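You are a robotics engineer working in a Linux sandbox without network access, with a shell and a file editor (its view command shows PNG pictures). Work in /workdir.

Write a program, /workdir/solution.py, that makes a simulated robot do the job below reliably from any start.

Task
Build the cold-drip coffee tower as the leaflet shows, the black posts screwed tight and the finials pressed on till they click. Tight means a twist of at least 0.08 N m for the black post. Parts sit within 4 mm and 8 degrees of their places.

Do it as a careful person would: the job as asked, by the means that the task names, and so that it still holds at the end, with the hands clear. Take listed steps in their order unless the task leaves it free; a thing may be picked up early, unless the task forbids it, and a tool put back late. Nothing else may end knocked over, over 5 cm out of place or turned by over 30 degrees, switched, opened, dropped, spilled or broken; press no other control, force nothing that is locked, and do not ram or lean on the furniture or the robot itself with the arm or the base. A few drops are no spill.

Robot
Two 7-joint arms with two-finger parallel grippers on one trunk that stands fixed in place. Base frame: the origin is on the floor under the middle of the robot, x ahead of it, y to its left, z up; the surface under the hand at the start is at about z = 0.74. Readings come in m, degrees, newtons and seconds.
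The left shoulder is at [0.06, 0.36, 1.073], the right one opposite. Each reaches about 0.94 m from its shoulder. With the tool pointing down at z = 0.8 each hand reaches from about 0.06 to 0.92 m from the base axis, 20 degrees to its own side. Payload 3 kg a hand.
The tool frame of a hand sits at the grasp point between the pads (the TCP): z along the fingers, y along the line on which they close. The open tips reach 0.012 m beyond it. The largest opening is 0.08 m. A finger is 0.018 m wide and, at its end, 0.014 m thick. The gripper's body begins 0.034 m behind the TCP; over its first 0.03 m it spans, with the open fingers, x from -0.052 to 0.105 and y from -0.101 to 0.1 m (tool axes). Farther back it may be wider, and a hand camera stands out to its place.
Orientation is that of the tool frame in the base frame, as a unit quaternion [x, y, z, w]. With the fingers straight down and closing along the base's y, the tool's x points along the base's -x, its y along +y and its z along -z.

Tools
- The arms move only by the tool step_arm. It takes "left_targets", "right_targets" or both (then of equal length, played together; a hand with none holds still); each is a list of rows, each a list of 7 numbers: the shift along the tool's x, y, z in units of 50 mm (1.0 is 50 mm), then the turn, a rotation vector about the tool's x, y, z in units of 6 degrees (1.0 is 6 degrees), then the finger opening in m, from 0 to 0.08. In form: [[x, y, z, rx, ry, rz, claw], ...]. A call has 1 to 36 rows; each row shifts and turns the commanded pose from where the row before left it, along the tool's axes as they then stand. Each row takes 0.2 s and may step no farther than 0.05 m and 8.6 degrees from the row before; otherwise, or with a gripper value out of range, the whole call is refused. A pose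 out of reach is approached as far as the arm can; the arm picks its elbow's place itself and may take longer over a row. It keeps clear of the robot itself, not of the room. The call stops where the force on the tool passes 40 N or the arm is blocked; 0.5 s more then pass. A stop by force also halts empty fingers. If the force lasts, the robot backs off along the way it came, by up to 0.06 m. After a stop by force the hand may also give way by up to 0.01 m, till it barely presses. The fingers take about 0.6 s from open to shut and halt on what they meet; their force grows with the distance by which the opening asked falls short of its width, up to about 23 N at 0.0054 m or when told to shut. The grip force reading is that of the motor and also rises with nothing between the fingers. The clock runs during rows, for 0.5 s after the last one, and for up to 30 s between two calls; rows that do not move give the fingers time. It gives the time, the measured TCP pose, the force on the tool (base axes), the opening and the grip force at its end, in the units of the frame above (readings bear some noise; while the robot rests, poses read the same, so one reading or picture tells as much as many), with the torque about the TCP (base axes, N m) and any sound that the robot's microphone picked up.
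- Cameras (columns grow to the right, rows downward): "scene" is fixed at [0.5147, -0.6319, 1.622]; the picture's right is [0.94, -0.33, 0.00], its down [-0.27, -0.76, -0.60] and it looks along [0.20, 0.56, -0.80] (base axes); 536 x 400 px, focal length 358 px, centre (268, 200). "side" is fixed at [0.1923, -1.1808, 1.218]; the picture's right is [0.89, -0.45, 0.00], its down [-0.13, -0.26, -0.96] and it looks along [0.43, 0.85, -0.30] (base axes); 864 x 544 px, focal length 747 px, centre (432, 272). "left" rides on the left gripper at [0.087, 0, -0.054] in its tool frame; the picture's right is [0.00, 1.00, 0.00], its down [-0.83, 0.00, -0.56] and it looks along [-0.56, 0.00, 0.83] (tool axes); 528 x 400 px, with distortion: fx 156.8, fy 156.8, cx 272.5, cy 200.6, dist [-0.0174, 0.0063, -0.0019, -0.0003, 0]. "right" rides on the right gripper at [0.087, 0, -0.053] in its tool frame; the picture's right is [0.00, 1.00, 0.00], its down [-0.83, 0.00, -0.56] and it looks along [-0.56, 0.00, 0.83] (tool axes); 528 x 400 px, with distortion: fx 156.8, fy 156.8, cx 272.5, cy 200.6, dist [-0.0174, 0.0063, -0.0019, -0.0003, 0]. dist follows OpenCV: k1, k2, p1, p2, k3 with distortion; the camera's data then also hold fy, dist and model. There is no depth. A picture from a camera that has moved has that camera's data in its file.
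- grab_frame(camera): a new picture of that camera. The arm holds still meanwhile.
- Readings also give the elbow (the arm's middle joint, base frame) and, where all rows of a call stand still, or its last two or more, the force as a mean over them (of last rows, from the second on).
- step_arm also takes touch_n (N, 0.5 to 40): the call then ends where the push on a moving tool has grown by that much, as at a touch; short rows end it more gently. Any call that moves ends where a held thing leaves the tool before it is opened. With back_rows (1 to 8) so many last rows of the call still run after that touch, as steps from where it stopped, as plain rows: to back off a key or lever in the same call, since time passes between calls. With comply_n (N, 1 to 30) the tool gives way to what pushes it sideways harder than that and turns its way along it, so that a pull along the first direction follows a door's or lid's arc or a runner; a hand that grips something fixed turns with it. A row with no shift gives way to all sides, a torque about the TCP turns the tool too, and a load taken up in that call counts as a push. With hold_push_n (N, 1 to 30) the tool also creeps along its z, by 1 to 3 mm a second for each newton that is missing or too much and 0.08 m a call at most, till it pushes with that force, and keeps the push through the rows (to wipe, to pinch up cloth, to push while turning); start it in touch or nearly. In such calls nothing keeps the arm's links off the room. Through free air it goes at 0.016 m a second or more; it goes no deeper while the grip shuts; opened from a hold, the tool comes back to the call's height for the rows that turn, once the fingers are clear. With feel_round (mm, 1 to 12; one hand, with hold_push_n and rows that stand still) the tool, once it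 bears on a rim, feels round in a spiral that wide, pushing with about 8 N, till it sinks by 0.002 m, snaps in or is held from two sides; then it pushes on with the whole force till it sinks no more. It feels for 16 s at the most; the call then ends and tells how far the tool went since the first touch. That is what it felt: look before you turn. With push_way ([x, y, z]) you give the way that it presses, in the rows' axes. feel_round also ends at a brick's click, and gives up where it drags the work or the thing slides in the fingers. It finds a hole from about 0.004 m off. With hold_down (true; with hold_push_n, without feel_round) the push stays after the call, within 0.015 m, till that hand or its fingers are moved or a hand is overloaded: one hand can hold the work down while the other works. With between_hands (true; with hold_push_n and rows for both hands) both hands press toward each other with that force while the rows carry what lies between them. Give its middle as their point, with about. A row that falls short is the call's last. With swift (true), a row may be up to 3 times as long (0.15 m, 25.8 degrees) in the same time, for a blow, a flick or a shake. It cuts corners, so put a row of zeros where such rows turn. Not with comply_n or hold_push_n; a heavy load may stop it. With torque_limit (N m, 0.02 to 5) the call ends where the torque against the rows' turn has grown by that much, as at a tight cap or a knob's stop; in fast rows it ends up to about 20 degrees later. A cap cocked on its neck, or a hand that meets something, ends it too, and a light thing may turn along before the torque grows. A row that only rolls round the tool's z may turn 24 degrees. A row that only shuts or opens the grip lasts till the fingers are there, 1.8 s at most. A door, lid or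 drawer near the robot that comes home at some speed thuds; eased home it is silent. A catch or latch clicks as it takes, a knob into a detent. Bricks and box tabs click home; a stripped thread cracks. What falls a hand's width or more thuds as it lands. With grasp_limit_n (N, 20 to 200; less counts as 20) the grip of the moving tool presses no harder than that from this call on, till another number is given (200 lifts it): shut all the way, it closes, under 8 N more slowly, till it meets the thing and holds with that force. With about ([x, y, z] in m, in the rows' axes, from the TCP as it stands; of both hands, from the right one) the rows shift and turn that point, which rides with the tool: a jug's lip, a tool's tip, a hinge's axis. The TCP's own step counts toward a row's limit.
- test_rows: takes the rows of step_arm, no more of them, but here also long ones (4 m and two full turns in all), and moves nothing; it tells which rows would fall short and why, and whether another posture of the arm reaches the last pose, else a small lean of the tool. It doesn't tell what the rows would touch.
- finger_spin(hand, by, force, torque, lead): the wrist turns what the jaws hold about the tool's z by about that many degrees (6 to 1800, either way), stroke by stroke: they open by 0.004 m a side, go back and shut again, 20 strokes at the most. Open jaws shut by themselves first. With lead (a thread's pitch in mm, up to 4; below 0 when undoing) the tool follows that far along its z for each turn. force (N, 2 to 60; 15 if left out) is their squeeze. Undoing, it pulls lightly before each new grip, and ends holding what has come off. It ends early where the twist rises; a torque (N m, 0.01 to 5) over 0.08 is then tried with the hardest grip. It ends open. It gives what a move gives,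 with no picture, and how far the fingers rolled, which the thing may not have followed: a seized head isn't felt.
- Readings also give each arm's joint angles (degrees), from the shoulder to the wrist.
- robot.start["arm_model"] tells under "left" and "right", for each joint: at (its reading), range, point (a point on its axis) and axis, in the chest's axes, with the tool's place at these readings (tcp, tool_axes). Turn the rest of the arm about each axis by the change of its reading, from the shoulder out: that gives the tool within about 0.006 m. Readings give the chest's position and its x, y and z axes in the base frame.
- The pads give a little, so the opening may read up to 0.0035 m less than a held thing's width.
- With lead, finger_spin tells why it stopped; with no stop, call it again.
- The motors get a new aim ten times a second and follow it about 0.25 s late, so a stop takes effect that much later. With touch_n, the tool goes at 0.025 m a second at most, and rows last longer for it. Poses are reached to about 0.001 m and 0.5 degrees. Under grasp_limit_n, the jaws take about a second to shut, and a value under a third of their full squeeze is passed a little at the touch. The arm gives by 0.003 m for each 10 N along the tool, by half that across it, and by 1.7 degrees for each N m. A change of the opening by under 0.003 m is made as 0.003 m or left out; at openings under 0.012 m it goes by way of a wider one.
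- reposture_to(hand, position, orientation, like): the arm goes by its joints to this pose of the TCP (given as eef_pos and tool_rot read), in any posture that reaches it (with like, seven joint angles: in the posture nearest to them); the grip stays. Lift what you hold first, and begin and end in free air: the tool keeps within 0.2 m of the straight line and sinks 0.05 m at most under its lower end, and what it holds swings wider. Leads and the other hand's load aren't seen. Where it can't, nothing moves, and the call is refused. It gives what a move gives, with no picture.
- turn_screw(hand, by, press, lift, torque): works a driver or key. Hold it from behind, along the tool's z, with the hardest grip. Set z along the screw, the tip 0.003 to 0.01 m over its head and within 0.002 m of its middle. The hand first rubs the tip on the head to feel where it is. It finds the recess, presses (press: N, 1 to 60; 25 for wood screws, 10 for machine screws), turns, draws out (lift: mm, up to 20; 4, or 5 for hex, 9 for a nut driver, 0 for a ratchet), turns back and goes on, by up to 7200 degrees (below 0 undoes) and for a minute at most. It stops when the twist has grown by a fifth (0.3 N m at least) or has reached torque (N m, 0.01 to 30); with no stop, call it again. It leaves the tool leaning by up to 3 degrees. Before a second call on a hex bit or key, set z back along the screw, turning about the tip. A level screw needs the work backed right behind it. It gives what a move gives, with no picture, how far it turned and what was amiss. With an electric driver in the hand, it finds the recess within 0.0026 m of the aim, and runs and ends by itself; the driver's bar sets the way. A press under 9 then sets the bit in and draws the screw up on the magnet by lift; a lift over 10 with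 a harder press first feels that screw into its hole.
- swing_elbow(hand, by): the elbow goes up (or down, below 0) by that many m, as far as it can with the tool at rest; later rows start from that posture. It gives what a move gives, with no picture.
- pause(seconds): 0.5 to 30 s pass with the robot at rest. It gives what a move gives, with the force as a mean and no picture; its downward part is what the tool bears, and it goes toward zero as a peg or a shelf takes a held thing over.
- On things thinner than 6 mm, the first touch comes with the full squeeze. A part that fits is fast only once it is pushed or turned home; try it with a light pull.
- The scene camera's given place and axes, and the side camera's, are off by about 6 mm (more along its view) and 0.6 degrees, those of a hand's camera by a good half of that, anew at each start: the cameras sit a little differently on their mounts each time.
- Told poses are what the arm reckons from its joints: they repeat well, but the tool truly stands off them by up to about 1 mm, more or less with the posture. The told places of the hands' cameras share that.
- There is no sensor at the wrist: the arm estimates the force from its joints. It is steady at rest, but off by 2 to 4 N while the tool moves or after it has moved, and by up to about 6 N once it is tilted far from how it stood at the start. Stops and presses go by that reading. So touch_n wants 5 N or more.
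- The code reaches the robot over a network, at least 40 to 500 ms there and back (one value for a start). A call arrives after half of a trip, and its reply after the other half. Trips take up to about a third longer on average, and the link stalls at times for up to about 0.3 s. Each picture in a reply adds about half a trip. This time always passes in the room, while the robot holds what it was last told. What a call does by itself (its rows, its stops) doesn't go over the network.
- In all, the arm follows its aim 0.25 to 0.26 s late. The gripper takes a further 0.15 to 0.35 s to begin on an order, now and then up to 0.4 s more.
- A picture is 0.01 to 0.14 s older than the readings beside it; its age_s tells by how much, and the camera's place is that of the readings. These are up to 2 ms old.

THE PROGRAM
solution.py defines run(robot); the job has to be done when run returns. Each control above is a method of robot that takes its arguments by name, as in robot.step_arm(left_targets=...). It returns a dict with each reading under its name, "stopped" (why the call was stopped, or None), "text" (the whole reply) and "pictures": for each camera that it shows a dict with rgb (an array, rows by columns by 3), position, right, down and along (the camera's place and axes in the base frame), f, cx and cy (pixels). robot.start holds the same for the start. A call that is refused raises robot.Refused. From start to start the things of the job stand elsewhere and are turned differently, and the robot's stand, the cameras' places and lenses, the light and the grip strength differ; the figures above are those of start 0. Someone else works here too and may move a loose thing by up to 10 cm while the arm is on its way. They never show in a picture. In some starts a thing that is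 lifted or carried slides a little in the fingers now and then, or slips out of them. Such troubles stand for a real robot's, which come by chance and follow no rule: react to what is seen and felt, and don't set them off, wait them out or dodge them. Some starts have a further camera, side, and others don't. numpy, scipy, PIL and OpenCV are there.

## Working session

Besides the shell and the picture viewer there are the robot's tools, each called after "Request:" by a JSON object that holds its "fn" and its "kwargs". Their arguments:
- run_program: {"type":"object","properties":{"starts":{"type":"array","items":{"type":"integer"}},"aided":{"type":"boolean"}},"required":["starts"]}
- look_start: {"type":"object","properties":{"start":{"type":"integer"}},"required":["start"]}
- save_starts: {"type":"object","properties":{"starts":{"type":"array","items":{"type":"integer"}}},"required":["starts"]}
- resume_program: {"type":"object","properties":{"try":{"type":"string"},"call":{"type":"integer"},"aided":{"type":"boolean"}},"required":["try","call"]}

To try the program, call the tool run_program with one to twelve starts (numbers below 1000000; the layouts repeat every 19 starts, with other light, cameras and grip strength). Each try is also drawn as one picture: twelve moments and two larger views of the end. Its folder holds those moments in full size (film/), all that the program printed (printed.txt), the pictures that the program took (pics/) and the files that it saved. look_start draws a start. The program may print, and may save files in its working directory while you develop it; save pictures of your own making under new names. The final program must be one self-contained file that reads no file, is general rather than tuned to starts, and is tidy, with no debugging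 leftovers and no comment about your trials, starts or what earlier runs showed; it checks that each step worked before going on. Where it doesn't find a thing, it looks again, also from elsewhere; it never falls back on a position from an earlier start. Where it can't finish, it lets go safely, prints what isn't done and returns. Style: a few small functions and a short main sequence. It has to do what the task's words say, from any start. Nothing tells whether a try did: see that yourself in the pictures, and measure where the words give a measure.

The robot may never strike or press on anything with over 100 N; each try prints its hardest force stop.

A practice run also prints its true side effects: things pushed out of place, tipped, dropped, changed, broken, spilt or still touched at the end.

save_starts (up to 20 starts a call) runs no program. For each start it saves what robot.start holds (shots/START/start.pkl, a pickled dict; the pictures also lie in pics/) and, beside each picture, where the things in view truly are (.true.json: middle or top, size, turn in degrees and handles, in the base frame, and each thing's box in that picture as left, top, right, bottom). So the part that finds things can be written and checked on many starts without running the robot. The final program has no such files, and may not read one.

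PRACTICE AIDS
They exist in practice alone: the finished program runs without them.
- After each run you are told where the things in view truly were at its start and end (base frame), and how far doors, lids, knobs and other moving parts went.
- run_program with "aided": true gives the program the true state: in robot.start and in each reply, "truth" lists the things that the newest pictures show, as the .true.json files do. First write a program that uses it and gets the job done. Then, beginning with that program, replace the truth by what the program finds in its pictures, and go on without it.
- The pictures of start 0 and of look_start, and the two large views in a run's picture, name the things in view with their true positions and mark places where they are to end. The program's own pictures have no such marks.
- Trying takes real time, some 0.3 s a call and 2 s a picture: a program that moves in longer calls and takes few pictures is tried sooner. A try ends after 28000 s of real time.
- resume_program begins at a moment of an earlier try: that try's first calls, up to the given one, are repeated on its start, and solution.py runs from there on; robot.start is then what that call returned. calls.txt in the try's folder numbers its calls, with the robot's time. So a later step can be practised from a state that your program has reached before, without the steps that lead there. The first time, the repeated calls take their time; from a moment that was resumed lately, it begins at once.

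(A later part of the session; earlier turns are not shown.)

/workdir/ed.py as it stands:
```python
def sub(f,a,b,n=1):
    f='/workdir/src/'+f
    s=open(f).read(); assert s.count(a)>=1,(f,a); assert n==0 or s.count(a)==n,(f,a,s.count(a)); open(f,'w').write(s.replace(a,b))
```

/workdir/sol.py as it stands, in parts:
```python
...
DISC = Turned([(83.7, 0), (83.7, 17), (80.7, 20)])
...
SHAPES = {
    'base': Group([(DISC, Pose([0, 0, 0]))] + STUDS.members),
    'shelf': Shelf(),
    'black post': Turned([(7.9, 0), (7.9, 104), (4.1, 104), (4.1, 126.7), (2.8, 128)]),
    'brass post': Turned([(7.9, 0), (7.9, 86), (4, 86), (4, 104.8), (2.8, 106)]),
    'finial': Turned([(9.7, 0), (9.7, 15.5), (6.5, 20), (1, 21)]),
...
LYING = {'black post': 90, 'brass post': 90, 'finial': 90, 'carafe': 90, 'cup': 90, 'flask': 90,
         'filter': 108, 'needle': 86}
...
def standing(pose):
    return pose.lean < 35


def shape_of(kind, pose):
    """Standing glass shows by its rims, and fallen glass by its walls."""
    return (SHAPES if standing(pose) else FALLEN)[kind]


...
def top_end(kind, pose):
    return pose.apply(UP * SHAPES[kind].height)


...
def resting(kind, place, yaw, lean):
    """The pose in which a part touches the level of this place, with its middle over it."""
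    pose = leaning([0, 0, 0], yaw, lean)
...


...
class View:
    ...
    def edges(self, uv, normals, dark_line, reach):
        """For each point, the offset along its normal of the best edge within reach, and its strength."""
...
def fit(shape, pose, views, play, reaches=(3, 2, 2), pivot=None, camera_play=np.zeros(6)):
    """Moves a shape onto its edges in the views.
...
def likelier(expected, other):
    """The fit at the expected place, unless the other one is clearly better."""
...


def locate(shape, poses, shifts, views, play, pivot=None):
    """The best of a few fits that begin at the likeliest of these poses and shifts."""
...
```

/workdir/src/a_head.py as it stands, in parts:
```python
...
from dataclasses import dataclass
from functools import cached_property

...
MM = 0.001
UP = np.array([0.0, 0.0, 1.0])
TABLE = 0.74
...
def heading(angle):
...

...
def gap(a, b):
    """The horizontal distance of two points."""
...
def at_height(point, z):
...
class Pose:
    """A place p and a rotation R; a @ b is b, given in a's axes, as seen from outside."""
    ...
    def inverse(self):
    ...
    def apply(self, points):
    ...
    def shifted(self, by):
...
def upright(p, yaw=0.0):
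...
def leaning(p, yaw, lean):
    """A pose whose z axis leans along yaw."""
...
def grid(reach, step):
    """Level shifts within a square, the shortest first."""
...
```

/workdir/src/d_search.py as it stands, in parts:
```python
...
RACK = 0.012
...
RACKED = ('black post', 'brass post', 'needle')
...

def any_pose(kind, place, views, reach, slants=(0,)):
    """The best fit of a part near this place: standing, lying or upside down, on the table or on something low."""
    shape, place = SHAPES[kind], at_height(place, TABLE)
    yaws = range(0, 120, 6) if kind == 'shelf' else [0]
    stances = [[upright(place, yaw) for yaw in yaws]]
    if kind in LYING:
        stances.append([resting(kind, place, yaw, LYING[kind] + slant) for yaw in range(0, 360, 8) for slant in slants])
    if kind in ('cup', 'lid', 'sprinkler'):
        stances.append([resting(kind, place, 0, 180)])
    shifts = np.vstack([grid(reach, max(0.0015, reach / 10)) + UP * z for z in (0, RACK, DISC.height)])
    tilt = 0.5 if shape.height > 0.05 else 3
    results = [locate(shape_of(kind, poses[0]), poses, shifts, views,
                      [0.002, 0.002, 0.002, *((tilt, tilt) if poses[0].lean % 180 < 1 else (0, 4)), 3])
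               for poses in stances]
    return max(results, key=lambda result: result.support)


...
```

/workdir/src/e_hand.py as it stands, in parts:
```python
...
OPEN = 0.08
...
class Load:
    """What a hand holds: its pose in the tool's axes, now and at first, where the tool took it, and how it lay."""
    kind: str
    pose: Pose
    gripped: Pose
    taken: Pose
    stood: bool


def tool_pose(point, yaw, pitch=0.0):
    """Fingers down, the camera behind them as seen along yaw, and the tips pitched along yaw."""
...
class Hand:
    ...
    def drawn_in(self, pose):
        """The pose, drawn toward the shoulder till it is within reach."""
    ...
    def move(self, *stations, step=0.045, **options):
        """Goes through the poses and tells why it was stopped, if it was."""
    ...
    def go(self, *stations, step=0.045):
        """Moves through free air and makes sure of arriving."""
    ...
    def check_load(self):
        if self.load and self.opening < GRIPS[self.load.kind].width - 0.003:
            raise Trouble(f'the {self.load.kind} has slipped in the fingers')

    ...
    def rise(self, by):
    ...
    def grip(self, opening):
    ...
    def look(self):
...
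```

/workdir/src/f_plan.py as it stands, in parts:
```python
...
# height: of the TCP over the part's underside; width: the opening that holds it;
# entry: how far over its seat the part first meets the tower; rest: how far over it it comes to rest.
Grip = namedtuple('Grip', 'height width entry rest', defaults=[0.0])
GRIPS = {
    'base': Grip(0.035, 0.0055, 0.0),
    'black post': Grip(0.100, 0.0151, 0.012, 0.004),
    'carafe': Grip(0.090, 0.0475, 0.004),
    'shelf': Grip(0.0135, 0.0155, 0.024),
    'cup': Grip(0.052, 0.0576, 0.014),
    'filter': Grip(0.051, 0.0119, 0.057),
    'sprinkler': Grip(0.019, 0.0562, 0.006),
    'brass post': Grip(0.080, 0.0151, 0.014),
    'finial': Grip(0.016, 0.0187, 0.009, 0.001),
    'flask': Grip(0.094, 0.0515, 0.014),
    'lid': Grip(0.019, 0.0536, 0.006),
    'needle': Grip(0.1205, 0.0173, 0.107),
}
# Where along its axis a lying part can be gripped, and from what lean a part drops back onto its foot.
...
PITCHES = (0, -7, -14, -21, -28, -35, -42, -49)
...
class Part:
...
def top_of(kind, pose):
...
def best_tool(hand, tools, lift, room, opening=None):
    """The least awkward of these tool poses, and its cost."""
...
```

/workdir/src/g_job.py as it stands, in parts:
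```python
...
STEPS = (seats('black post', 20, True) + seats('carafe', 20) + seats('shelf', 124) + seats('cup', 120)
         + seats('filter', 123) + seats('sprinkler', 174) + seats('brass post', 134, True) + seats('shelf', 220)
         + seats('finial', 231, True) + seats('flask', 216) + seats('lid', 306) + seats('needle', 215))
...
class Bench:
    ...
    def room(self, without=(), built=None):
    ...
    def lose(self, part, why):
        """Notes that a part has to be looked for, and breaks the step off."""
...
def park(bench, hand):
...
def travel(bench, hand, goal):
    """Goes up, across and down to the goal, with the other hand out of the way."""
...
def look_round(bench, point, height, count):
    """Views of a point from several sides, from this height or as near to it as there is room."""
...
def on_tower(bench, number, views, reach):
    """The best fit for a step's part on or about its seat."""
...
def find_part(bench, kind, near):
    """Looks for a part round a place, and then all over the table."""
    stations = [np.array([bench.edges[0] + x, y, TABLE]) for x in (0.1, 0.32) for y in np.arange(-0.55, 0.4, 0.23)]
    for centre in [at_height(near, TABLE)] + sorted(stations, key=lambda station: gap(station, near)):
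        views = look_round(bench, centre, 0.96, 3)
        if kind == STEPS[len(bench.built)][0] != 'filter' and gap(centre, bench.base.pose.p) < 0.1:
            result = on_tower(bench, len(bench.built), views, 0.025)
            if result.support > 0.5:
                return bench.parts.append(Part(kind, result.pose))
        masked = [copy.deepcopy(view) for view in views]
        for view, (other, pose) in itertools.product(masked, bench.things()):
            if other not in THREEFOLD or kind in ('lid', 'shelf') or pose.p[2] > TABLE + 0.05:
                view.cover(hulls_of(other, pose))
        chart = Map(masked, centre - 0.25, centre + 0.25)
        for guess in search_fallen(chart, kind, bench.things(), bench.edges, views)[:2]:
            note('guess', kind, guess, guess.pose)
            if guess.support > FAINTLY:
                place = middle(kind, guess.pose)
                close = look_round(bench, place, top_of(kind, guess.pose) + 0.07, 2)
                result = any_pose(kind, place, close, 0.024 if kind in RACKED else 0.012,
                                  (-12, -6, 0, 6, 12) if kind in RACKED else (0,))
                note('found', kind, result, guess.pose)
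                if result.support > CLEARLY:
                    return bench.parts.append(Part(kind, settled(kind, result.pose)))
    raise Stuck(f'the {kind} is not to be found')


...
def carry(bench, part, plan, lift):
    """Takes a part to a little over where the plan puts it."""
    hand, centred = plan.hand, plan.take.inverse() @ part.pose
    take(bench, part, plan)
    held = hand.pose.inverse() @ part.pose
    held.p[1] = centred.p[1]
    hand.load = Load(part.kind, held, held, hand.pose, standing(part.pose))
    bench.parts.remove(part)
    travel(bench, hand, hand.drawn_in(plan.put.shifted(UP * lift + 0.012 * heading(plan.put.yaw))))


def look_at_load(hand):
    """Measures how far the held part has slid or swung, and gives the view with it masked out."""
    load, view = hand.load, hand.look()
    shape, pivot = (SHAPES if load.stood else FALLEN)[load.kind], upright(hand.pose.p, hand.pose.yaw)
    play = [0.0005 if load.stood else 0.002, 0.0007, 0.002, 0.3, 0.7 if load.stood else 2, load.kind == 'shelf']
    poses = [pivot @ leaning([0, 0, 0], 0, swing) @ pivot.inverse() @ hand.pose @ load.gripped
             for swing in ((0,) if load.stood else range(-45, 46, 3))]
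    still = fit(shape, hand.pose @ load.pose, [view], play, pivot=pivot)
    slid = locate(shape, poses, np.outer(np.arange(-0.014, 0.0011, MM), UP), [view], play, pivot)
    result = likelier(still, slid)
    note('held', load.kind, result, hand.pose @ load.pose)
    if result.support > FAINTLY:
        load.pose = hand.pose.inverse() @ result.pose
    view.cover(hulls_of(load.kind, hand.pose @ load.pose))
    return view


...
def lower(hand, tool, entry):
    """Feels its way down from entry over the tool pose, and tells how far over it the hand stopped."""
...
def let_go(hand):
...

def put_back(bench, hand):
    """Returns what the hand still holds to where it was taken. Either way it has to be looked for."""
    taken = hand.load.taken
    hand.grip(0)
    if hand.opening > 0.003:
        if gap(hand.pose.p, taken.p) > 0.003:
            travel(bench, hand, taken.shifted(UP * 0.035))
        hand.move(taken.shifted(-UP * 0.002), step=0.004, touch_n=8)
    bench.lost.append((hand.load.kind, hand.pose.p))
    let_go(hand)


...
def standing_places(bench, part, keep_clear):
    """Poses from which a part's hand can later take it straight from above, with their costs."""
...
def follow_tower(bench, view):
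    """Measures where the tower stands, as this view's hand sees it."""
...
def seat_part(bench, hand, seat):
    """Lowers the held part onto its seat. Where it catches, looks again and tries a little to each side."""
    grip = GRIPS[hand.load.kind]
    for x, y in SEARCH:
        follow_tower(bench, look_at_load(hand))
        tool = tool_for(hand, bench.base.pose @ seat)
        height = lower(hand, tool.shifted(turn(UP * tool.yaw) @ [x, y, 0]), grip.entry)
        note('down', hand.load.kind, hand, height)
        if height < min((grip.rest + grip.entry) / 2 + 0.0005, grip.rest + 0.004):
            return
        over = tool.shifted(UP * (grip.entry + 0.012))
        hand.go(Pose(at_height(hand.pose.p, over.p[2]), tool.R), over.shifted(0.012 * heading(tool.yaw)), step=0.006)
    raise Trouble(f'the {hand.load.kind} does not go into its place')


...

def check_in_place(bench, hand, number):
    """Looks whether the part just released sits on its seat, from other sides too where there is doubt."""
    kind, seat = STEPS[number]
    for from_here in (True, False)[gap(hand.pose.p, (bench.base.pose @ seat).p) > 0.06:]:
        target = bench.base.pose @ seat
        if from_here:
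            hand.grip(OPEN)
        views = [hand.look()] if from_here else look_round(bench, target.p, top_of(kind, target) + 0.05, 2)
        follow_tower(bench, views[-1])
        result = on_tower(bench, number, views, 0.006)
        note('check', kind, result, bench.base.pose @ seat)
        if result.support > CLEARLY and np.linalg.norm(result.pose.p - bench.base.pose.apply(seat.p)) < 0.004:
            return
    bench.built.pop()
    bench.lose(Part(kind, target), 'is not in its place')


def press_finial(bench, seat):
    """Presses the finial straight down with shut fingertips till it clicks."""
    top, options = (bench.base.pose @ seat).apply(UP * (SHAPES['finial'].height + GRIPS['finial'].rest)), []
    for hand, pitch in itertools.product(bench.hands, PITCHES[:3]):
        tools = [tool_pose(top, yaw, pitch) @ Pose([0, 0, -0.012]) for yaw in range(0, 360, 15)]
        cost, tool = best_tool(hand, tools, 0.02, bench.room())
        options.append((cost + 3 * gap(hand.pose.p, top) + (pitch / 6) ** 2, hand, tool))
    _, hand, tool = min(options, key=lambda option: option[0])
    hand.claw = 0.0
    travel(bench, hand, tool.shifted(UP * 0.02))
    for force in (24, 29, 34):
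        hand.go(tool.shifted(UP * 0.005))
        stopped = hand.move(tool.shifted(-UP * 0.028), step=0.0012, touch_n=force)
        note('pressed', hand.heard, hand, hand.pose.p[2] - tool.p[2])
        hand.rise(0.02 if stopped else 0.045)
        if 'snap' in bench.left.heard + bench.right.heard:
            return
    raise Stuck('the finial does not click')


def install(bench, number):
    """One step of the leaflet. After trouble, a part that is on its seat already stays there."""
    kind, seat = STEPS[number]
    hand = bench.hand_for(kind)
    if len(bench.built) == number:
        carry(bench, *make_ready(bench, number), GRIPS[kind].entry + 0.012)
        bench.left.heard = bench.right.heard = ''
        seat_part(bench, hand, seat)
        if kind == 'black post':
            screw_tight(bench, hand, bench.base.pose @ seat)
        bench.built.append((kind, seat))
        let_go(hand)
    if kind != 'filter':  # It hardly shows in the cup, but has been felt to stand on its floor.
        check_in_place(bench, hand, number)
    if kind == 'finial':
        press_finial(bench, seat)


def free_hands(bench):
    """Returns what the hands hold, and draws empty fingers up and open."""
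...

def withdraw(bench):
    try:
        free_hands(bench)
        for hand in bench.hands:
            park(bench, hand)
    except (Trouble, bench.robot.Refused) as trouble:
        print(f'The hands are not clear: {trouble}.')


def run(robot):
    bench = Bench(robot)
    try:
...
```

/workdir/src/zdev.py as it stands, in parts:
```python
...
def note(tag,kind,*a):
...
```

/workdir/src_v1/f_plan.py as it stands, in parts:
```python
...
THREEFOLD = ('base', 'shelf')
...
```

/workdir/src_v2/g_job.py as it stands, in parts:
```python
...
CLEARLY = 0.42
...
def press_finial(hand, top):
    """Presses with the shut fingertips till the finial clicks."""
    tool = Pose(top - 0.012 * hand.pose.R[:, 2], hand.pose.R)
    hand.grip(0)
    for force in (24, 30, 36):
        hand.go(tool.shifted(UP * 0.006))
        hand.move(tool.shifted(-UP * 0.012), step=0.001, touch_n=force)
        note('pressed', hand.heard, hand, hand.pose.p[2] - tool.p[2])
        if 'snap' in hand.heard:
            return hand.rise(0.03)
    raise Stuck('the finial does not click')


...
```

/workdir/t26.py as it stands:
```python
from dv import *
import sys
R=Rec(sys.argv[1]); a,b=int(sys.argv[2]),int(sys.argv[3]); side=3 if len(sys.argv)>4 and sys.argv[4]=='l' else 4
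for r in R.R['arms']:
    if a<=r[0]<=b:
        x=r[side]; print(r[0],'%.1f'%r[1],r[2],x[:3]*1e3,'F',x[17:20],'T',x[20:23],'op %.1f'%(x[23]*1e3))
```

View /workdir/pics/a.png

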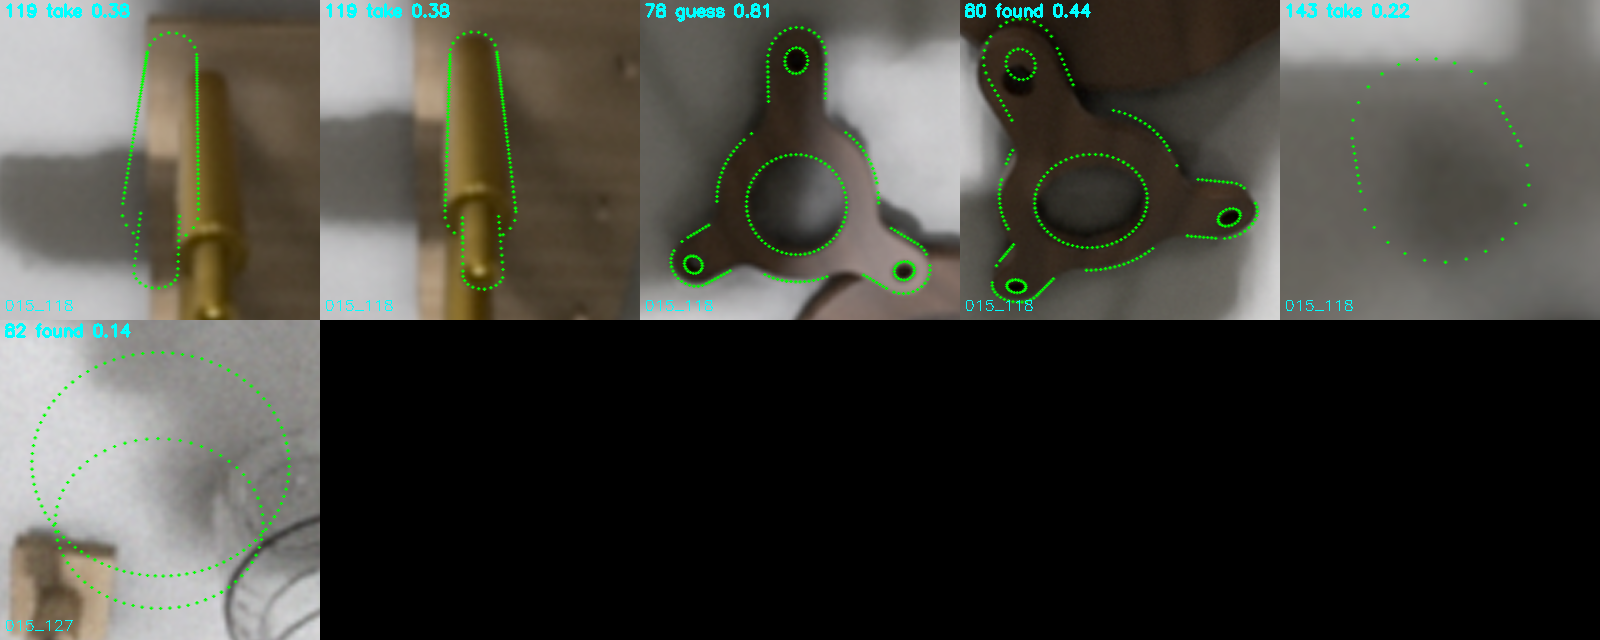

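```bash
cd /workdir && python t26.py 015_start122 244 252 l; grep -n '^   #2\(4[4-9]\|5[0-2]\) ' runs/015_start122/log.txt | cut -c1-150; sed -n 1,60p fake.py | cut -c1-220
```

```text
245 774.2 step_arm [762.6 314.7 876.7] F [-1.2 -0.5  0.2] T [ 0.07 -0.08 -0.02] op 32.6
246 777.0 step_arm [762.2 313.7 831.7] F [-1.8  0.6  1.7] T [-0.11 -0.25  0.01] op 32.6
247 778.3 step_arm [762.1 313.7 831.8] F [-1.7  0.6  1.7] T [-0.12 -0.25  0.01] op 15.5
248 780.5 step_arm [762.  313.2 862. ] F [-2.7  0.1 -2. ] T [-0.06 -0.31 -0.05] op 15.5
249 785.2 step_arm [655.9  -0.9 980.8] F [-1.3  1.3  1.2] T [ 0.04 -0.24  0.  ] op 7.2
250 786.1 step_arm [656.   -0.8 980.7] F [-1.2  1.   1.2] T [ 0.01 -0.25  0.01] op 7.2
251 788.3 step_arm [ 656.    -1.  1010.7] F [-1.4 -0.1 -1.3] T [-0.07 -0.14  0.07] op 7.3
252 789.2 step_arm [ 656.    -1.  1010.4] F [-1.3 -0.1 -1.4] T [-0.05 -0.15  0.07] op 7.3
# kinematic dry run of the planner on known layouts, no pictures
import sol, sys, pickle, time
from dv import *
from truth import truth
np.set_printoptions(precision=0,suppress=True)
class Fake:
    Refused=KeyboardInterrupt
    def __init__(s,start):
        s.start=dict(start); s.rep=dict(start,stopped=None); s.t=0; s.high={}
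    def step_arm(s,touch_n=None,**kw):
        (k,rows),=kw.items(); side=k.split('_')[0]; assert 1<=len(rows)<=36
        P=Pose(s.rep[side+'_eef_pos'],Rotation.from_quat(s.rep[side+'_tool_rot']).as_matrix())
        for r in rows:
            assert np.linalg.norm(r[:3])<=1 and np.linalg.norm(r[3:6])*6<=8.6,r
            P=P@Pose(np.array(r[:3])*.05,turn(np.array(r[3:6])*6)); s.check(side,P,r[6])
        s.t+=.2*len(rows)+.8
        op=rows[-1][6] or (GRIPS[s.cur.kind].width if s.cur else 0)
        s.rep=dict(s.rep,heard='snap',**{side+'_eef_pos':P.p,side+'_tool_rot':Rotation.from_matrix(P.R).as_quat(),side+'_opening':op})
        return s.rep
    def finger_spin(s,**kw): return dict(s.rep,stopped='torque')
    def check(s,side,P,op):
        h=getattr(s.b,side); c=clearance(h,P,s.b.room([s.cur])._replace(back=9,left=9)); lc=9
        if h.load and s.flying:
            pts=np.vstack(hulls_of(h.load.kind,P@h.load.pose))[::3]; cols=s.b.room().columns; cols=cols[cols[:,3]>s.floor+.003]
            lc=np.maximum(beside(pts,cols),pts[:,2:]-cols[:,3]).min()
        if h.spare_reach(P)<0.002 or not -200<h.twist(P)<110 or c<0.003 or lc<0.004: k=s.cur.kind if s.cur else ''; s.bad[k]=np.minimum(s.bad.get(k,99),[h.spare_reach(P)*1e3,155-abs(h.twist(P)+45),c*1e3,lc*1e3])
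_take=sol.take
def take(bench,part,plan):
    F.cur=part; F.takes=getattr(F,'takes',0)+1
    if F.takes==getattr(F,'someone',-1) and part.kind not in RACKED and standing(part.pose):
        for t in range(300):
            q=part.pose.shifted(rng.uniform(.05,.1)*heading(rng.uniform(0,360))); c=np.array(columns_of(part.kind,q))
            if (beside(c,B.room([part]).columns)-c[:,2:3]).min()>.012 and (c[:,0]-c[:,2]).min()>B.edges[0]+.01 and (c[:,0]+c[:,2]).max()<B.edges[0]+.46 and gap(q.p,B.hand_for(part.kind).shoulder)<.88:
                part.pose=q; LOG.append('[%s moved]'%part.kind); bench.lose(part,'x')
    _take(bench,part,plan)
_travel=sol.travel
def travel(bench,hand,goal):
    if hand.load: F.flying=True; F.floor=underside(hand.load.kind,hand.pose@hand.load.pose)
    t=time.process_time(); _travel(bench,hand,goal); F.flying=False; F.cpu=max(F.cpu,time.process_time()-t)
def lower(h,tool,e): h.go(tool); return 0
def note(tag,kind,*a):
    if a and isinstance(a[0],Plan):
        p=a[0]
        if tag!='plan' or 2.2<p.cost<1e9: LOG.append('%s %s %.1f%s'%(tag,kind,p.cost,(' p%.0f'%(180-p.put.lean) if p.put else '')+(' %s%.0fmm'%(p.hand.side[0],gap(p.put.p,p.take.p)*1e3) if tag!='plan' and p.put else ''))
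class V:
    def cover(s,h): pass
sol.take=take; sol.travel=travel; sol.lower=lower; sol.note=note; Hand.look=lambda s:V()
sol.fit=lambda sh,p,*a,**k:Fit(p,1,None); sol.Map=lambda *a:0; sol.search=lambda *a:[B.base.pose]; sol.locate=lambda sh,ps,*a:Fit(ps[len(ps)//2],1,None)
def find_part(bench,kind,near):
    p=F.cur; p.move_before=None; p.moved=False; sol.look_round(bench,near,.96,3); k=p.kind
    p.pose=upright(at_height(p.pose.p,TABLE)) if standing(p.pose) else resting(k,at_height(middle(k,p.pose),TABLE),p.pose.yaw,LYING[k]); bench.parts.append(p)
sol.find_part=find_part
FRONT={0:.48,1:.49,2:.49,3:.39,4:.44,5:.38,6:.48,10:.49,11:.49,13:.38}
import os
sol.print=lambda *a:0
def layout(i,rng):
    T=truth(i); parts=[Part(NAME[t['name']],tpose(t) if NAME[t['name']] in THREEFOLD else Pose(tpose(t).p)) for t in T]
    bl=sorted([p for p in parts if p.kind=='black post'],key=lambda p:p.pose.p[0]); parts.append(Part('black post',Pose(2*bl[1].pose.p-bl[0].pose.p)))
    front=FRONT.get(i,min(p.pose.p[0] for p in parts)-.04)
    while sum(p.kind=='finial' for p in parts)<3:
```

```bash
cd /workdir && grep -v '^   #' runs/015_start118/log.txt | grep -A16 'DROP filter' | cut -c1-170;  grep -v '^   #' runs/015_start118/log.txt | grep -A32 'DROP carafe' | cut -c1-170; ls t*.py; sed -n 1,40p t27.py 2>/dev/null | cut -c1-200
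```

```text
DROP filter row 3 of 13 at [ 554.6 -105.8  835.6] height 45
Trying again: the filter has slipped in the fingers.
#366 1118s guess filter pic 104 sup 0.45 moved [0. 0. 0.] [0. 0. 0.] 
#372 1145s found filter pic 106 sup 0.37 moved [-19.1   4.2  26.6] [ -7.2 111.8   2.4] lean 113
#372 1145s guess filter pic 106 sup 0.36 moved [0. 0. 0.] [0. 0. 0.] lean 107
#377 1164s found filter pic 108 sup 0.35 moved [ 26.3  -9.8 -10.5] [-55.  -99.7  43.6] 
#385 1184s guess filter pic 111 sup 0.76 moved [0. 0. 0.] [0. 0. 0.] err [0.6 0.2 0.2] tilt 0
#389 1207s found filter pic 113 sup 0.70 moved [-0.2  0.2 -0. ] [1.5 0.9 0. ] err [0.4 0.4 0.2] tilt 0
===== #389 1207s plan filter cost 0.28 right take [ 542.4 -116.6  791. ] yaw -60 pitch 0 put [693.4  -3.6 914. ] yaw 31 pitch 0
#394 1222s take filter pic 114 sup 0.73 moved [ 0.4 -0.5  0. ] [0. 0. 0.] err [ 0.8 -0.   0. ] tilt 0
#400 1235s held filter pic 115 sup 0.74 moved [-0.2  0.2  0. ] [0.1 0.  0. ] err [ 0.3 -0.3  1. ] tilt 0
#400 1235s tower base pic 115 sup 0.65 moved [0.1 0.2 0. ] [ 0.   0.  -0.1] err [ 0.5  0.6 -0. ] tilt 0 yaw -0.4
#402 1244s down filter f [ 2.4 -0.2  2.4] open 12.1 height 0.6
===== #404 1246s plan sprinkler cost 0.58 right take [ 467.9 -418.8  759. ] yaw -10 pitch 7 put [693.5  -3.4 933. ] yaw 31 pitch 7
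#406 1251s take sprinkler pic 116 sup 0.74 moved [-1.2  4.6  0. ] [0. 0. 0.] err [-0.3  0.7  0. ] tilt 0
#413 1267s held sprinkler pic 117 sup 0.87 moved [ 0.2  0.6 -0.2] [ 0.1  0.6 -0. ] err [0.2 0.6 0.5] tilt 0
#413 1267s tower base pic 117 sup 0.65 moved [-0.1  0.2  0. ] [0. 0. 0.] err [ 0.4  0.8 -0. ] tilt 0 yaw -0.3
DROP carafe row 6 of 11 at [733.5 -86.4 898.8] height 68
Trying again: the carafe has slipped in the fingers.
#129 574s guess carafe pic 35 sup 0.47 moved [0. 0. 0.] [0. 0. 0.] lean 91
#133 591s found carafe pic 37 sup 0.40 moved [-9.4 84.8  0.2] [173.   -0.2   0.3] lean 89
#133 591s guess carafe pic 37 sup 0.40 moved [0. 0. 0.] [0. 0. 0.] lean 86
#137 601s found carafe pic 39 sup 0.31 moved [-11.9  -1.    0.7] [19.9  3.9 -0.6] lean 90
#143 613s guess carafe pic 42 sup 0.41 moved [0. 0. 0.] [0. 0. 0.] lean 88
#147 631s found carafe pic 44 sup 0.36 moved [15.1 -4.2  4.3] [ 7.4  4.6 -0.1] lean 92
#147 631s guess carafe pic 44 sup 0.36 moved [0. 0. 0.] [0. 0. 0.] lean 90
#153 651s found carafe pic 46 sup 0.27 moved [-40.  -62.4  -3.3] [110.2  -0.7  -1.2] lean 89
#160 672s guess carafe pic 49 sup 0.37 moved [0. 0. 0.] [0. 0. 0.] miderr [-41.1  29.6  21.5] lean 89 true 90
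#164 688s found carafe pic 51 sup 0.31 moved [ 58.4 -73.7 -17.4] [153.    0.9   0.2] miderr [-28.8  28.    2. ] lean 91 true 90
#164 688s guess carafe pic 51 sup 0.36 moved [0. 0. 0.] [0. 0. 0.] lean 91
#168 696s found carafe pic 53 sup 0.32 moved [ 58.  -76.1  -1.5] [168.1   0.1   6.8] lean 93
#176 717s guess carafe pic 56 sup 0.33 moved [0. 0. 0.] [0. 0. 0.] lean 89
#176 717s guess carafe pic 56 sup 0.31 moved [0. 0. 0.] [0. 0. 0.] lean 89
#183 744s guess carafe pic 59 sup 0.64 moved [0. 0. 0.] [0. 0. 0.] miderr [ 0.1  0.5 -0.8] lean 91 true 90
#187 761s found carafe pic 61 sup 0.59 moved [ 0.9  0.  -1.2] [ 0.8 -2.   0. ] miderr [ 0.5  0.1 -0.5] lean 89 true 90
===== #187 761s plan carafe cost inf None
===== #187 761s aside carafe cost 0.74 right take [ 815.4 -179.4  779.3] yaw -45 pitch 0 put [ 785.5 -221.9  778. ] yaw -90 pitch 1
#189 765s take carafe pic 62 sup 0.54 moved [0.3 0.4 0. ] [ 0.6  0.  -0. ] miderr [0.5 0.1 0.7] lean 89 true 90
#195 778s held carafe pic 63 sup 0.62 moved [ 0.  -0.3 -5.4] [-0.   0.9  0. ] miderr [ 0.6 -0.6 -4.9] lean 92 true 91
#197 783s down carafe f [ 1.3  0.2 -1.6] open 47.3 height -5.0
Trying again: the carafe has to be looked at anew.
#207 800s guess carafe pic 66 sup 0.63 moved [0. 0. 0.] [0. 0. 0.] miderr [ 0.8 -1.  -0.5] lean 89 true 90
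#211 816s found carafe pic 68 sup 0.59 moved [-1.8  0.2  0.5] [-0.6  0.3 -0. ] miderr [-0.5 -0.7 -0.2] lean 90 true 90
===== #211 816s plan carafe cost inf None
===== #211 816s aside carafe cost 1.68 right take [ 781.  -220.7  778.7] yaw -89 pitch 49 put [ 740.5 -198.7  826. ] yaw -39 pitch 41
#213 822s take carafe pic 69 sup 0.55 moved [ 0.4 -1.3  0. ] [-0.  0.  0.] miderr [-0.  -2.1  0.4] lean 90 true 90
#219 838s held carafe pic 70 sup 0.65 moved [ 23.9 -19.3   3.9] [  0.1 -20.7   0.1] miderr [ 1.4 -1.1  0.8] lean 21 true 21
#221 840s held carafe pic 71 sup 0.70 moved [ 0.8 -0.8 -0.4] [-0.  0. -0.] err [ 1.6 -1.6 -0. ] tilt 0
#223 845s down carafe f [1.7 0.2 5.6] open 46.3 height -0.3
===== #225 848s plan carafe cost 0.75 right take [ 741.9 -198.8  830. ] yaw 11 pitch 0 put [693.5  -3.2 850. ] yaw 1 pitch 0
t1.py
t10.py
t11.py
t12.py
t13.py
t14.py
t15.py
t16.py
t17.py
t18.py
t19.py
t2.py
t20.py
t21.py
t22.py
t23.py
t24.py
t25.py
t26.py
t27.py
t28.py
t29.py
t3.py
t30.py
t31.py
t32.py
t33.py
t4.py
t5.py
t6.py
t7.py
t8.py
t9.py
truth.py
from t22 import *
for s in(57,59,61,64,66):
  R=prep(f'013_start{s}')
  for side in('left','right'):
    P=[c for c in R.pics if c['side']==side]; M=[Pose(*c['tool']).inverse()@told_camera(c).shifted(-R.b[side]) for c in P]
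    p=np.array([m.p for m in M])*1e3; r=np.array([turn_of(M[0].R.T@m.R) for m in M])
    print(s,side,R.b[side]*1e3,p.mean(0),p.std(0),np.abs(p-p.mean(0)).max(0),r.std(0),np.abs(r-r.mean(0)).max(0),np.mean([c['age_s'] for c in P]))
```

```bash
cd /workdir && cp -r src src_v3 && cat > e1.py <<'EOF'
from ed import sub
# ---- load width
sub('e_hand.py','''    """What a hand holds: its pose in the tool's axes, now and at first, where the tool took it, and how it lay."""
    kind: str
    pose: Pose
    gripped: Pose
    taken: Pose
    stood: bool
''','''    """What a hand holds: its pose in the tool's axes, now and at first, where the tool took it, whether it
    stood there, and its width between the fingers."""
    kind: str
    pose: Pose
    gripped: Pose
    taken: Pose
    stood: bool
    width: float
''')
sub('e_hand.py','self.opening < GRIPS[self.load.kind].width - 0.003','self.opening < self.load.width - 0.003')
sub('g_job.py','hand.pose, standing(part.pose))\n','hand.pose, standing(part.pose), GRIPS[part.kind].width)\n')
# ---- grips
sub('f_plan.py','''# entry: how far over its seat the part first meets the tower; rest: how far over it it comes to rest.
Grip = namedtuple('Grip', 'height width entry rest', defaults=[0.0])
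GRIPS = {
    'base': Grip(0.035, 0.0055, 0.0),
    'black post': Grip(0.100, 0.0151, 0.012, 0.004),
    'carafe': Grip(0.090, 0.0475, 0.004),
    'shelf': Grip(0.0135, 0.0155, 0.024),
    'cup': Grip(0.052, 0.0576, 0.014),
    'filter': Grip(0.051, 0.0119, 0.057),
    'sprinkler': Grip(0.019, 0.0562, 0.006),
    'brass post': Grip(0.080, 0.0151, 0.014),
    'finial': Grip(0.016, 0.0187, 0.009, 0.001),
    'flask': Grip(0.094, 0.0515, 0.014),
    'lid': Grip(0.019, 0.0536, 0.006),
    'needle': Grip(0.1205, 0.0173, 0.107),
}''','''# entry: how far over its seat the part first meets the tower; slack: from how far over it the part has gone in.
Grip = namedtuple('Grip', 'height width entry slack')
GRIPS = {
    'base': Grip(0.035, 0.0055, 0.0, 0.0),
    'black post': Grip(0.100, 0.0151, 0.012, 0.008),
    'carafe': Grip(0.090, 0.0475, 0.004, 0.0025),
    'shelf': Grip(0.0135, 0.0155, 0.024, 0.004),
    'cup': Grip(0.052, 0.0576, 0.014, 0.004),
    'filter': Grip(0.051, 0.0119, 0.057, 0.008),
    'sprinkler': Grip(0.019, 0.0562, 0.006, 0.0035),
    'brass post': Grip(0.080, 0.0151, 0.014, 0.006),
    'finial': Grip(0.016, 0.0187, 0.009, 0.005),
    'flask': Grip(0.094, 0.0515, 0.014, 0.004),
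    'lid': Grip(0.019, 0.0536, 0.006, 0.0035),
    'needle': Grip(0.1205, 0.0173, 0.107, 0.004),
}''')
sub('g_job.py','if height < min((grip.rest + grip.entry) / 2 + 0.0005, grip.rest + 0.004):','if height < grip.slack:')
# ---- load look
sub('g_job.py','''    poses = [pivot @ leaning([0, 0, 0], 0, swing) @ pivot.inverse() @ hand.pose @ load.gripped
             for swing in ((0,) if load.stood else range(-45, 46, 3))]
    still = fit(shape, hand.pose @ load.pose, [view], play, pivot=pivot)
    slid = locate(shape, poses, np.outer(np.arange(-0.014, 0.0011, MM), UP), [view], play, pivot)
    result = likelier(still, slid)
''','''    poses = [pivot @ leaning([0, 0, 0], 0, swing) @ pivot.inverse() @ hand.pose @ load.gripped @ upright([0, 0, 0], spin)
             for swing in ((0, -4, 4, -8, 8) if load.stood else range(-45, 46, 3))
             for spin in (range(-12, 13, 2) if load.kind == 'shelf' else [0])]
    shifts = np.array([aside * heading(hand.pose.yaw) + down * UP
                       for aside in np.arange(-0.004, 0.005, 0.002) for down in np.arange(-0.014, 0.0045, MM)])
    result = likelier(fit(shape, hand.pose @ load.pose, [view], play, pivot=pivot),
                      locate(shape, poses, shifts, [view], play, pivot))
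''')
# ---- put back
sub('g_job.py','''def put_back(bench, hand):
    """Returns what the hand still holds to where it was taken. Either way it has to be looked for."""
    taken = hand.load.taken
    hand.grip(0)
    if hand.opening > 0.003:
        if gap(hand.pose.p, taken.p) > 0.003:
            travel(bench, hand, taken.shifted(UP * 0.035))
        hand.move(taken.shifted(-UP * 0.002), step=0.004, touch_n=8)
    bench.lost.append((hand.load.kind, hand.pose.p))
    let_go(hand)
''','''def spare_place(bench, hand):
    """A tool pose that sets the held part down where it was taken or, as a post's peg is easily missed, on the table."""
    load, tools = hand.load, []
    if load.stood and load.kind.endswith('post'):
        tools = [upright(pose.p, yaw) @ load.gripped.inverse() for yaw in range(0, 360, 20)
                 for _, pose in standing_places(bench, Part(load.kind, Pose(at_height(hand.pose.p, TABLE))), ())[:3]]
    return best_tool(hand, tools, 0.06, bench.room())[1] or load.taken


def put_down(bench, hand):
    """Sets down what the hand still holds, however low it hangs now. Either way it has to be looked for."""
    load, tool = hand.load, hand.load.taken
    hand.grip(0)
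    if hand.opening > 0.003:
        sunk = 0.035 * (hand.opening < GRIPS[load.kind].width - 0.003)
        load.pose, load.width = load.gripped.shifted(-sunk * UP @ hand.pose.R), hand.opening
        if gap(hand.pose.p, tool.p) > 0.003:
            tool = spare_place(bench, hand)
            travel(bench, hand, hand.drawn_in(tool.shifted(UP * (sunk + 0.03))))
        hand.move(tool.shifted(-UP * 0.004), step=0.004, touch_n=8)
    bench.lost.append((load.kind, hand.pose.p))
    let_go(hand)
''')
sub('g_job.py','''            put_back(bench, hand)
''','''            put_down(bench, hand)
''')
sub('g_job.py','''def withdraw(bench):
    try:
        free_hands(bench)
        for hand in bench.hands:
            park(bench, hand)
    except (Trouble, bench.robot.Refused) as trouble:
        print(f'The hands are not clear: {trouble}.')
''','''def withdraw(bench):
    """Frees the hands and parks them."""
    for _ in range(3):
        try:
            free_hands(bench)
            for hand in bench.hands:
                park(bench, hand)
            return
        except (Trouble, bench.robot.Refused) as trouble:
            print(f'The hands are not clear yet: {trouble}.')
''')
# ---- filter by touch
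sub('g_job.py','''    stations = [np.array([bench.edges[0] + x, y, TABLE]) for x in (0.1, 0.32) for y in np.arange(-0.55, 0.4, 0.23)]
    for centre in [at_height(near, TABLE)] + sorted(stations, key=lambda station: gap(station, near)):
        views = look_round(bench, centre, 0.96, 3)
        if kind == STEPS[len(bench.built)][0] != 'filter' and gap(centre, bench.base.pose.p) < 0.1:
''','''    due = STEPS[len(bench.built)]
    if kind == due[0] == 'filter' and gap(near, bench.base.pose.p) < 0.06 and felt_in_place(bench, *due):
        return bench.built.append(due)
    stations = [np.array([bench.edges[0] + x, y, TABLE]) for x in (0.1, 0.32) for y in np.arange(-0.55, 0.4, 0.23)]
    for centre in [at_height(near, TABLE)] + sorted(stations, key=lambda station: gap(station, near)):
        views = look_round(bench, centre, 0.96, 3)
        if kind == due[0] != 'filter' and gap(centre, bench.base.pose.p) < 0.1:
''')
sub('g_job.py','''                result = any_pose(kind, place, close, 0.024 if kind in RACKED else 0.012,
                                  (-12, -6, 0, 6, 12) if kind in RACKED else (0,))
''','''                result = any_pose(kind, place, close, 0.024 if kind in RACKED else 0.012, guess.pose)
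''')
sub('g_job.py','''def check_in_place(bench, hand, number):
    """Looks whether the part just released sits on its seat, from other sides too where there is doubt."""
    kind, seat = STEPS[number]
    for from_here in (True, False)[gap(hand.pose.p, (bench.base.pose @ seat).p) > 0.06:]:
        target = bench.base.pose @ seat
        if from_here:
            hand.grip(OPEN)
        views = [hand.look()] if from_here else look_round(bench, target.p, top_of(kind, target) + 0.05, 2)
        follow_tower(bench, views[-1])
        result = on_tower(bench, number, views, 0.006)
        note('check', kind, result, bench.base.pose @ seat)
        if result.support > CLEARLY and np.linalg.norm(result.pose.p - bench.base.pose.apply(seat.p)) < 0.004:
            return
    bench.built.pop()
    bench.lose(Part(kind, target), 'is not in its place')


def press_finial(bench, seat):
    """Presses the finial straight down with shut fingertips till it clicks."""
    top, options = (bench.base.pose @ seat).apply(UP * (SHAPES['finial'].height + GRIPS['finial'].rest)), []
    for hand, pitch in itertools.product(bench.hands, PITCHES[:3]):
        tools = [tool_pose(top, yaw, pitch) @ Pose([0, 0, -0.012]) for yaw in range(0, 360, 15)]
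        cost, tool = best_tool(hand, tools, 0.02, bench.room())
        options.append((cost + 3 * gap(hand.pose.p, top) + (pitch / 6) ** 2, hand, tool))
    _, hand, tool = min(options, key=lambda option: option[0])
    hand.claw = 0.0
    travel(bench, hand, tool.shifted(UP * 0.02))
    for force in (24, 29, 34):
''','''def shows_in_place(bench, number, views):
    follow_tower(bench, views[-1])
    result, seat = on_tower(bench, number, views, 0.006), bench.base.pose @ STEPS[number][1]
    note('check', STEPS[number][0], result, seat)
    return result.support > CLEARLY and np.linalg.norm(result.pose.p - seat.p) < 0.004


def seen_in_place(bench, hand, number):
    """Whether a step's part sits on its seat, as seen from where the hand let go of it or from other sides."""
    kind, seat = STEPS[number]
    target = bench.base.pose @ seat
    if gap(hand.pose.p, target.p) < 0.06:
        hand.grip(OPEN)
        if shows_in_place(bench, number, [hand.look()]):
            return True
    return shows_in_place(bench, number, look_round(bench, target.p, top_of(kind, target) + 0.05, 2))


def point_at(bench, kind, seat):
    """Brings shut fingertips over a part on the tower, and gives the hand and the pose in which they touch it."""
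    top, options = top_end(kind, bench.base.pose @ seat), []
    for hand, pitch in itertools.product(bench.hands, PITCHES[:3]):
        tools = [tool_pose(top, yaw, pitch) @ Pose([0, 0, -0.012]) for yaw in range(0, 360, 15)]
        cost, tool = best_tool(hand, tools, 0.02, bench.room())
        options.append((cost + 3 * gap(hand.pose.p, top) + (pitch / 6) ** 2, hand, tool))
    _, hand, tool = min(options, key=lambda option: option[0])
    hand.grip(0)
    travel(bench, hand, tool.shifted(UP * 0.022))
    return hand, tool


def felt_in_place(bench, kind, seat):
    """Whether the fingertips meet a part's top where it should be. The filter hardly shows in the cup."""
    hand, tool = point_at(bench, kind, seat)
    height = lower(hand, tool.shifted(-UP * 0.003), 0.018) - 0.003
    note('felt', kind, hand, height)
    hand.rise(0.04)
    return abs(height) < 0.004


def press_finial(bench, seat):
    """Presses the finial straight down till it clicks."""
    hand, tool = point_at(bench, 'finial', seat)
    for force in (24, 29, 34):
''')
sub('g_job.py','''        hand.go(tool.shifted(UP * 0.005))
        stopped = hand.move(tool.shifted(-UP * 0.028),''','''        hand.go(tool.shifted(UP * 0.006))
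        stopped = hand.move(tool.shifted(-UP * 0.027),''')
sub('g_job.py','''    if kind != 'filter':  # It hardly shows in the cup, but has been felt to stand on its floor.
        check_in_place(bench, hand, number)
''','''    if not (felt_in_place(bench, kind, seat) if kind == 'filter' else seen_in_place(bench, hand, number)):
        bench.built.pop()
        bench.lose(Part(kind, bench.base.pose @ seat), 'is not in its place')
''')
# ---- tilted stances
sub('d_search.py','''def any_pose(kind, place, views, reach, slants=(0,)):
    """The best fit of a part near this place: standing, lying or upside down, on the table or on something low."""
    shape, place = SHAPES[kind], at_height(place, TABLE)
    yaws = range(0, 120, 6) if kind == 'shelf' else [0]
    stances = [[upright(place, yaw) for yaw in yaws]]
    if kind in LYING:
        stances.append([resting(kind, place, yaw, LYING[kind] + slant) for yaw in range(0, 360, 8) for slant in slants])
    if kind in ('cup', 'lid', 'sprinkler'):
        stances.append([resting(kind, place, 0, 180)])
    shifts = np.vstack([grid(reach, max(0.0015, reach / 10)) + UP * z for z in (0, RACK, DISC.height)])
    tilt = 0.5 if shape.height > 0.05 else 3
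    results = [locate(shape_of(kind, poses[0]), poses, shifts, views,
                      [0.002, 0.002, 0.002, *((tilt, tilt) if poses[0].lean % 180 < 1 else (0, 4)), 3])
               for poses in stances]
    return max(results, key=lambda result: result.support)
''','''def any_pose(kind, place, views, reach, guess=None):
    """The best fit of a part near this place: standing, lying, leaning or upside down, on the table or on
    something low. With a guess at its pose, the search is finer."""
    place, sway = at_height(place, TABLE), 0.5 if SHAPES[kind].height > 0.05 else 3
    flat = grid(reach, max(0.0015, reach / 10))
    raised = np.vstack([flat + UP * z for z in (0, RACK, DISC.height)])

    def best(poses, shifts, tilts):
        return locate(shape_of(kind, poses[0]), poses, shifts, views, [0.002, 0.002, 0.002, *tilts, 3])
    results = [best([upright(place, yaw) for yaw in (range(0, 120, 6) if kind == 'shelf' else [0])], raised, (sway, sway))]
    if kind in LYING:
        slants = (-12, -6, 0, 6, 12) if guess and kind in RACKED else (0,)
        results.append(best([resting(kind, place, yaw, LYING[kind] + slant) for yaw in range(0, 360, 8)
                             for slant in slants], raised, (0, 4)))
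    if kind in ('cup', 'lid', 'sprinkler'):
        results.append(best([resting(kind, place, 0, 180)], raised, (sway, sway)))
    leaners = [best([guess], grid(0.003, 0.0015), (2, 2))] if guess else []
    if kind not in RACKED + THREEFOLD:
        leaners.append(best([resting(kind, place, yaw, lean) for yaw in range(0, 360, 20) for lean in (10, 18, 26)],
                            flat, (3, 3)))
    return reduce(likelier, leaners, max(results, key=lambda result: result.support))
''')
sub('a_head.py','from functools import cached_property','from functools import cached_property, reduce')
EOF
python e1.py && sh build.sh && cat t22.py | head -30 | cut -c1-200; cat t21.py | head -40 | cut -c1-200
```

```text
from dv import *
import sys
def prep(run):
  R=Rec(run); R.b={}; R.M={}
  for f in [f for f in R.fits if f[1]=='calib'][:2]:
    side=R.pics[f[0]]['side']
    P=[c for c in R.pics[:f[0]+1] if c['side']==side]; T=[Pose(*c['tool']) for c in P]; C=[told_camera(c) for c in P]
    s=np.linalg.lstsq(np.vstack([np.c_[t.R,np.eye(3)[:,:2]] for t in T]),np.hstack([c.p-t.p for c,t in zip(C,T)]),rcond=None)[0]
    R.b[side]=np.r_[s[3:],0]
  def v(n):
    w=R.view(n); w.camera=w.camera.shifted(-R.b[R.pics[n]['side']]); return w
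  R.v=v; return R
if __name__=='__main__':
  ims=[]
  for s in(57,59,61,64,66,67,68):
    R=prep(f'013_start{s}')
    for n in [f[0] for f in R.fits if f[1]=='gripped' and f[2] in('finial',)][:1]+[f[0] for f in R.fits if f[1]=='take' and f[2] in('finial',)][:1]:
        v=R.v(n); op=R.pics[n]['open']; c=v.project(v.tool.apply([0,op/2+.004,0.004])); z=9; M=np.array([[z,0,200-z*c[0]],[0,z,200-z*c[1]]])
        im=cv2.warpAffine((255*(R.pic(n)['rgb'][...,::-1]/255)**.6).astype(np.uint8),M,(400,400),flags=cv2.INTER_CUBIC)
        for x in(-.009,.009):
            for y in(0,.014):
                for zz in(.012,0):
                    u=v.project(v.tool.apply([x,op/2+y,zz]))*z+M[:,2]; cv2.circle(im,tuple(u.astype(int).tolist()),2,(0,255,0) if zz else (0,0,255),-1)
        cv2.putText(im,str(s),(4,20),0,.7,(255,255,0),2); ims.append(im)
  sheet(ims,'a',4)
from dv import *
R=Rec('013_start68'); print([t for t in R.pics[93]['truth'] if 'finial' in t['name']])
ims=[]
for run,ns in (('013_start68',(89,93,97,94)),('013_start57',(72,74,77,78))):
    R=Rec(run)
    for n in ns:
        v=R.view(n); f=[f for f in R.fits if f[0]==n][0]; c=v.project(middle('finial',f[4])).astype(int)
        im=R.pic(n)['rgb'][c[1]-28:c[1]+28,c[0]-24:c[0]+24,::-1]; ims.append(cv2.resize((255*(im/255)**.7).astype(np.uint8),None,fx=8,fy=8,interpolation=cv2.INTER_LANCZOS4))
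R=Rec('012_start100')
for s in range(100,110):
    R=Rec(f'012_start{s}')
    for d in R.R['drops']:
        d=d if isinstance(d,dict) else None
        if d and d['kind']=='finial' and len(ims)<12:
            t=d['truth']; t=t if isinstance(t,dict) else None
            if t and t['tilt']>60:
                n=d['pics'][1]-1; v=R.view(n); c=v.project(np.array(t['centre'])).astype(int); print(s,t['tilt'],t['centre'])
                im=R.pic(n)['rgb'][c[1]-21:c[1]+21,c[0]-18:c[0]+18,::-1]; ims.append(cv2.resize((255*(im/255)**.7).astype(np.uint8),(384,448),interpolation=cv2.INTER_LANCZOS4))
sheet(ims,'a',4)
```

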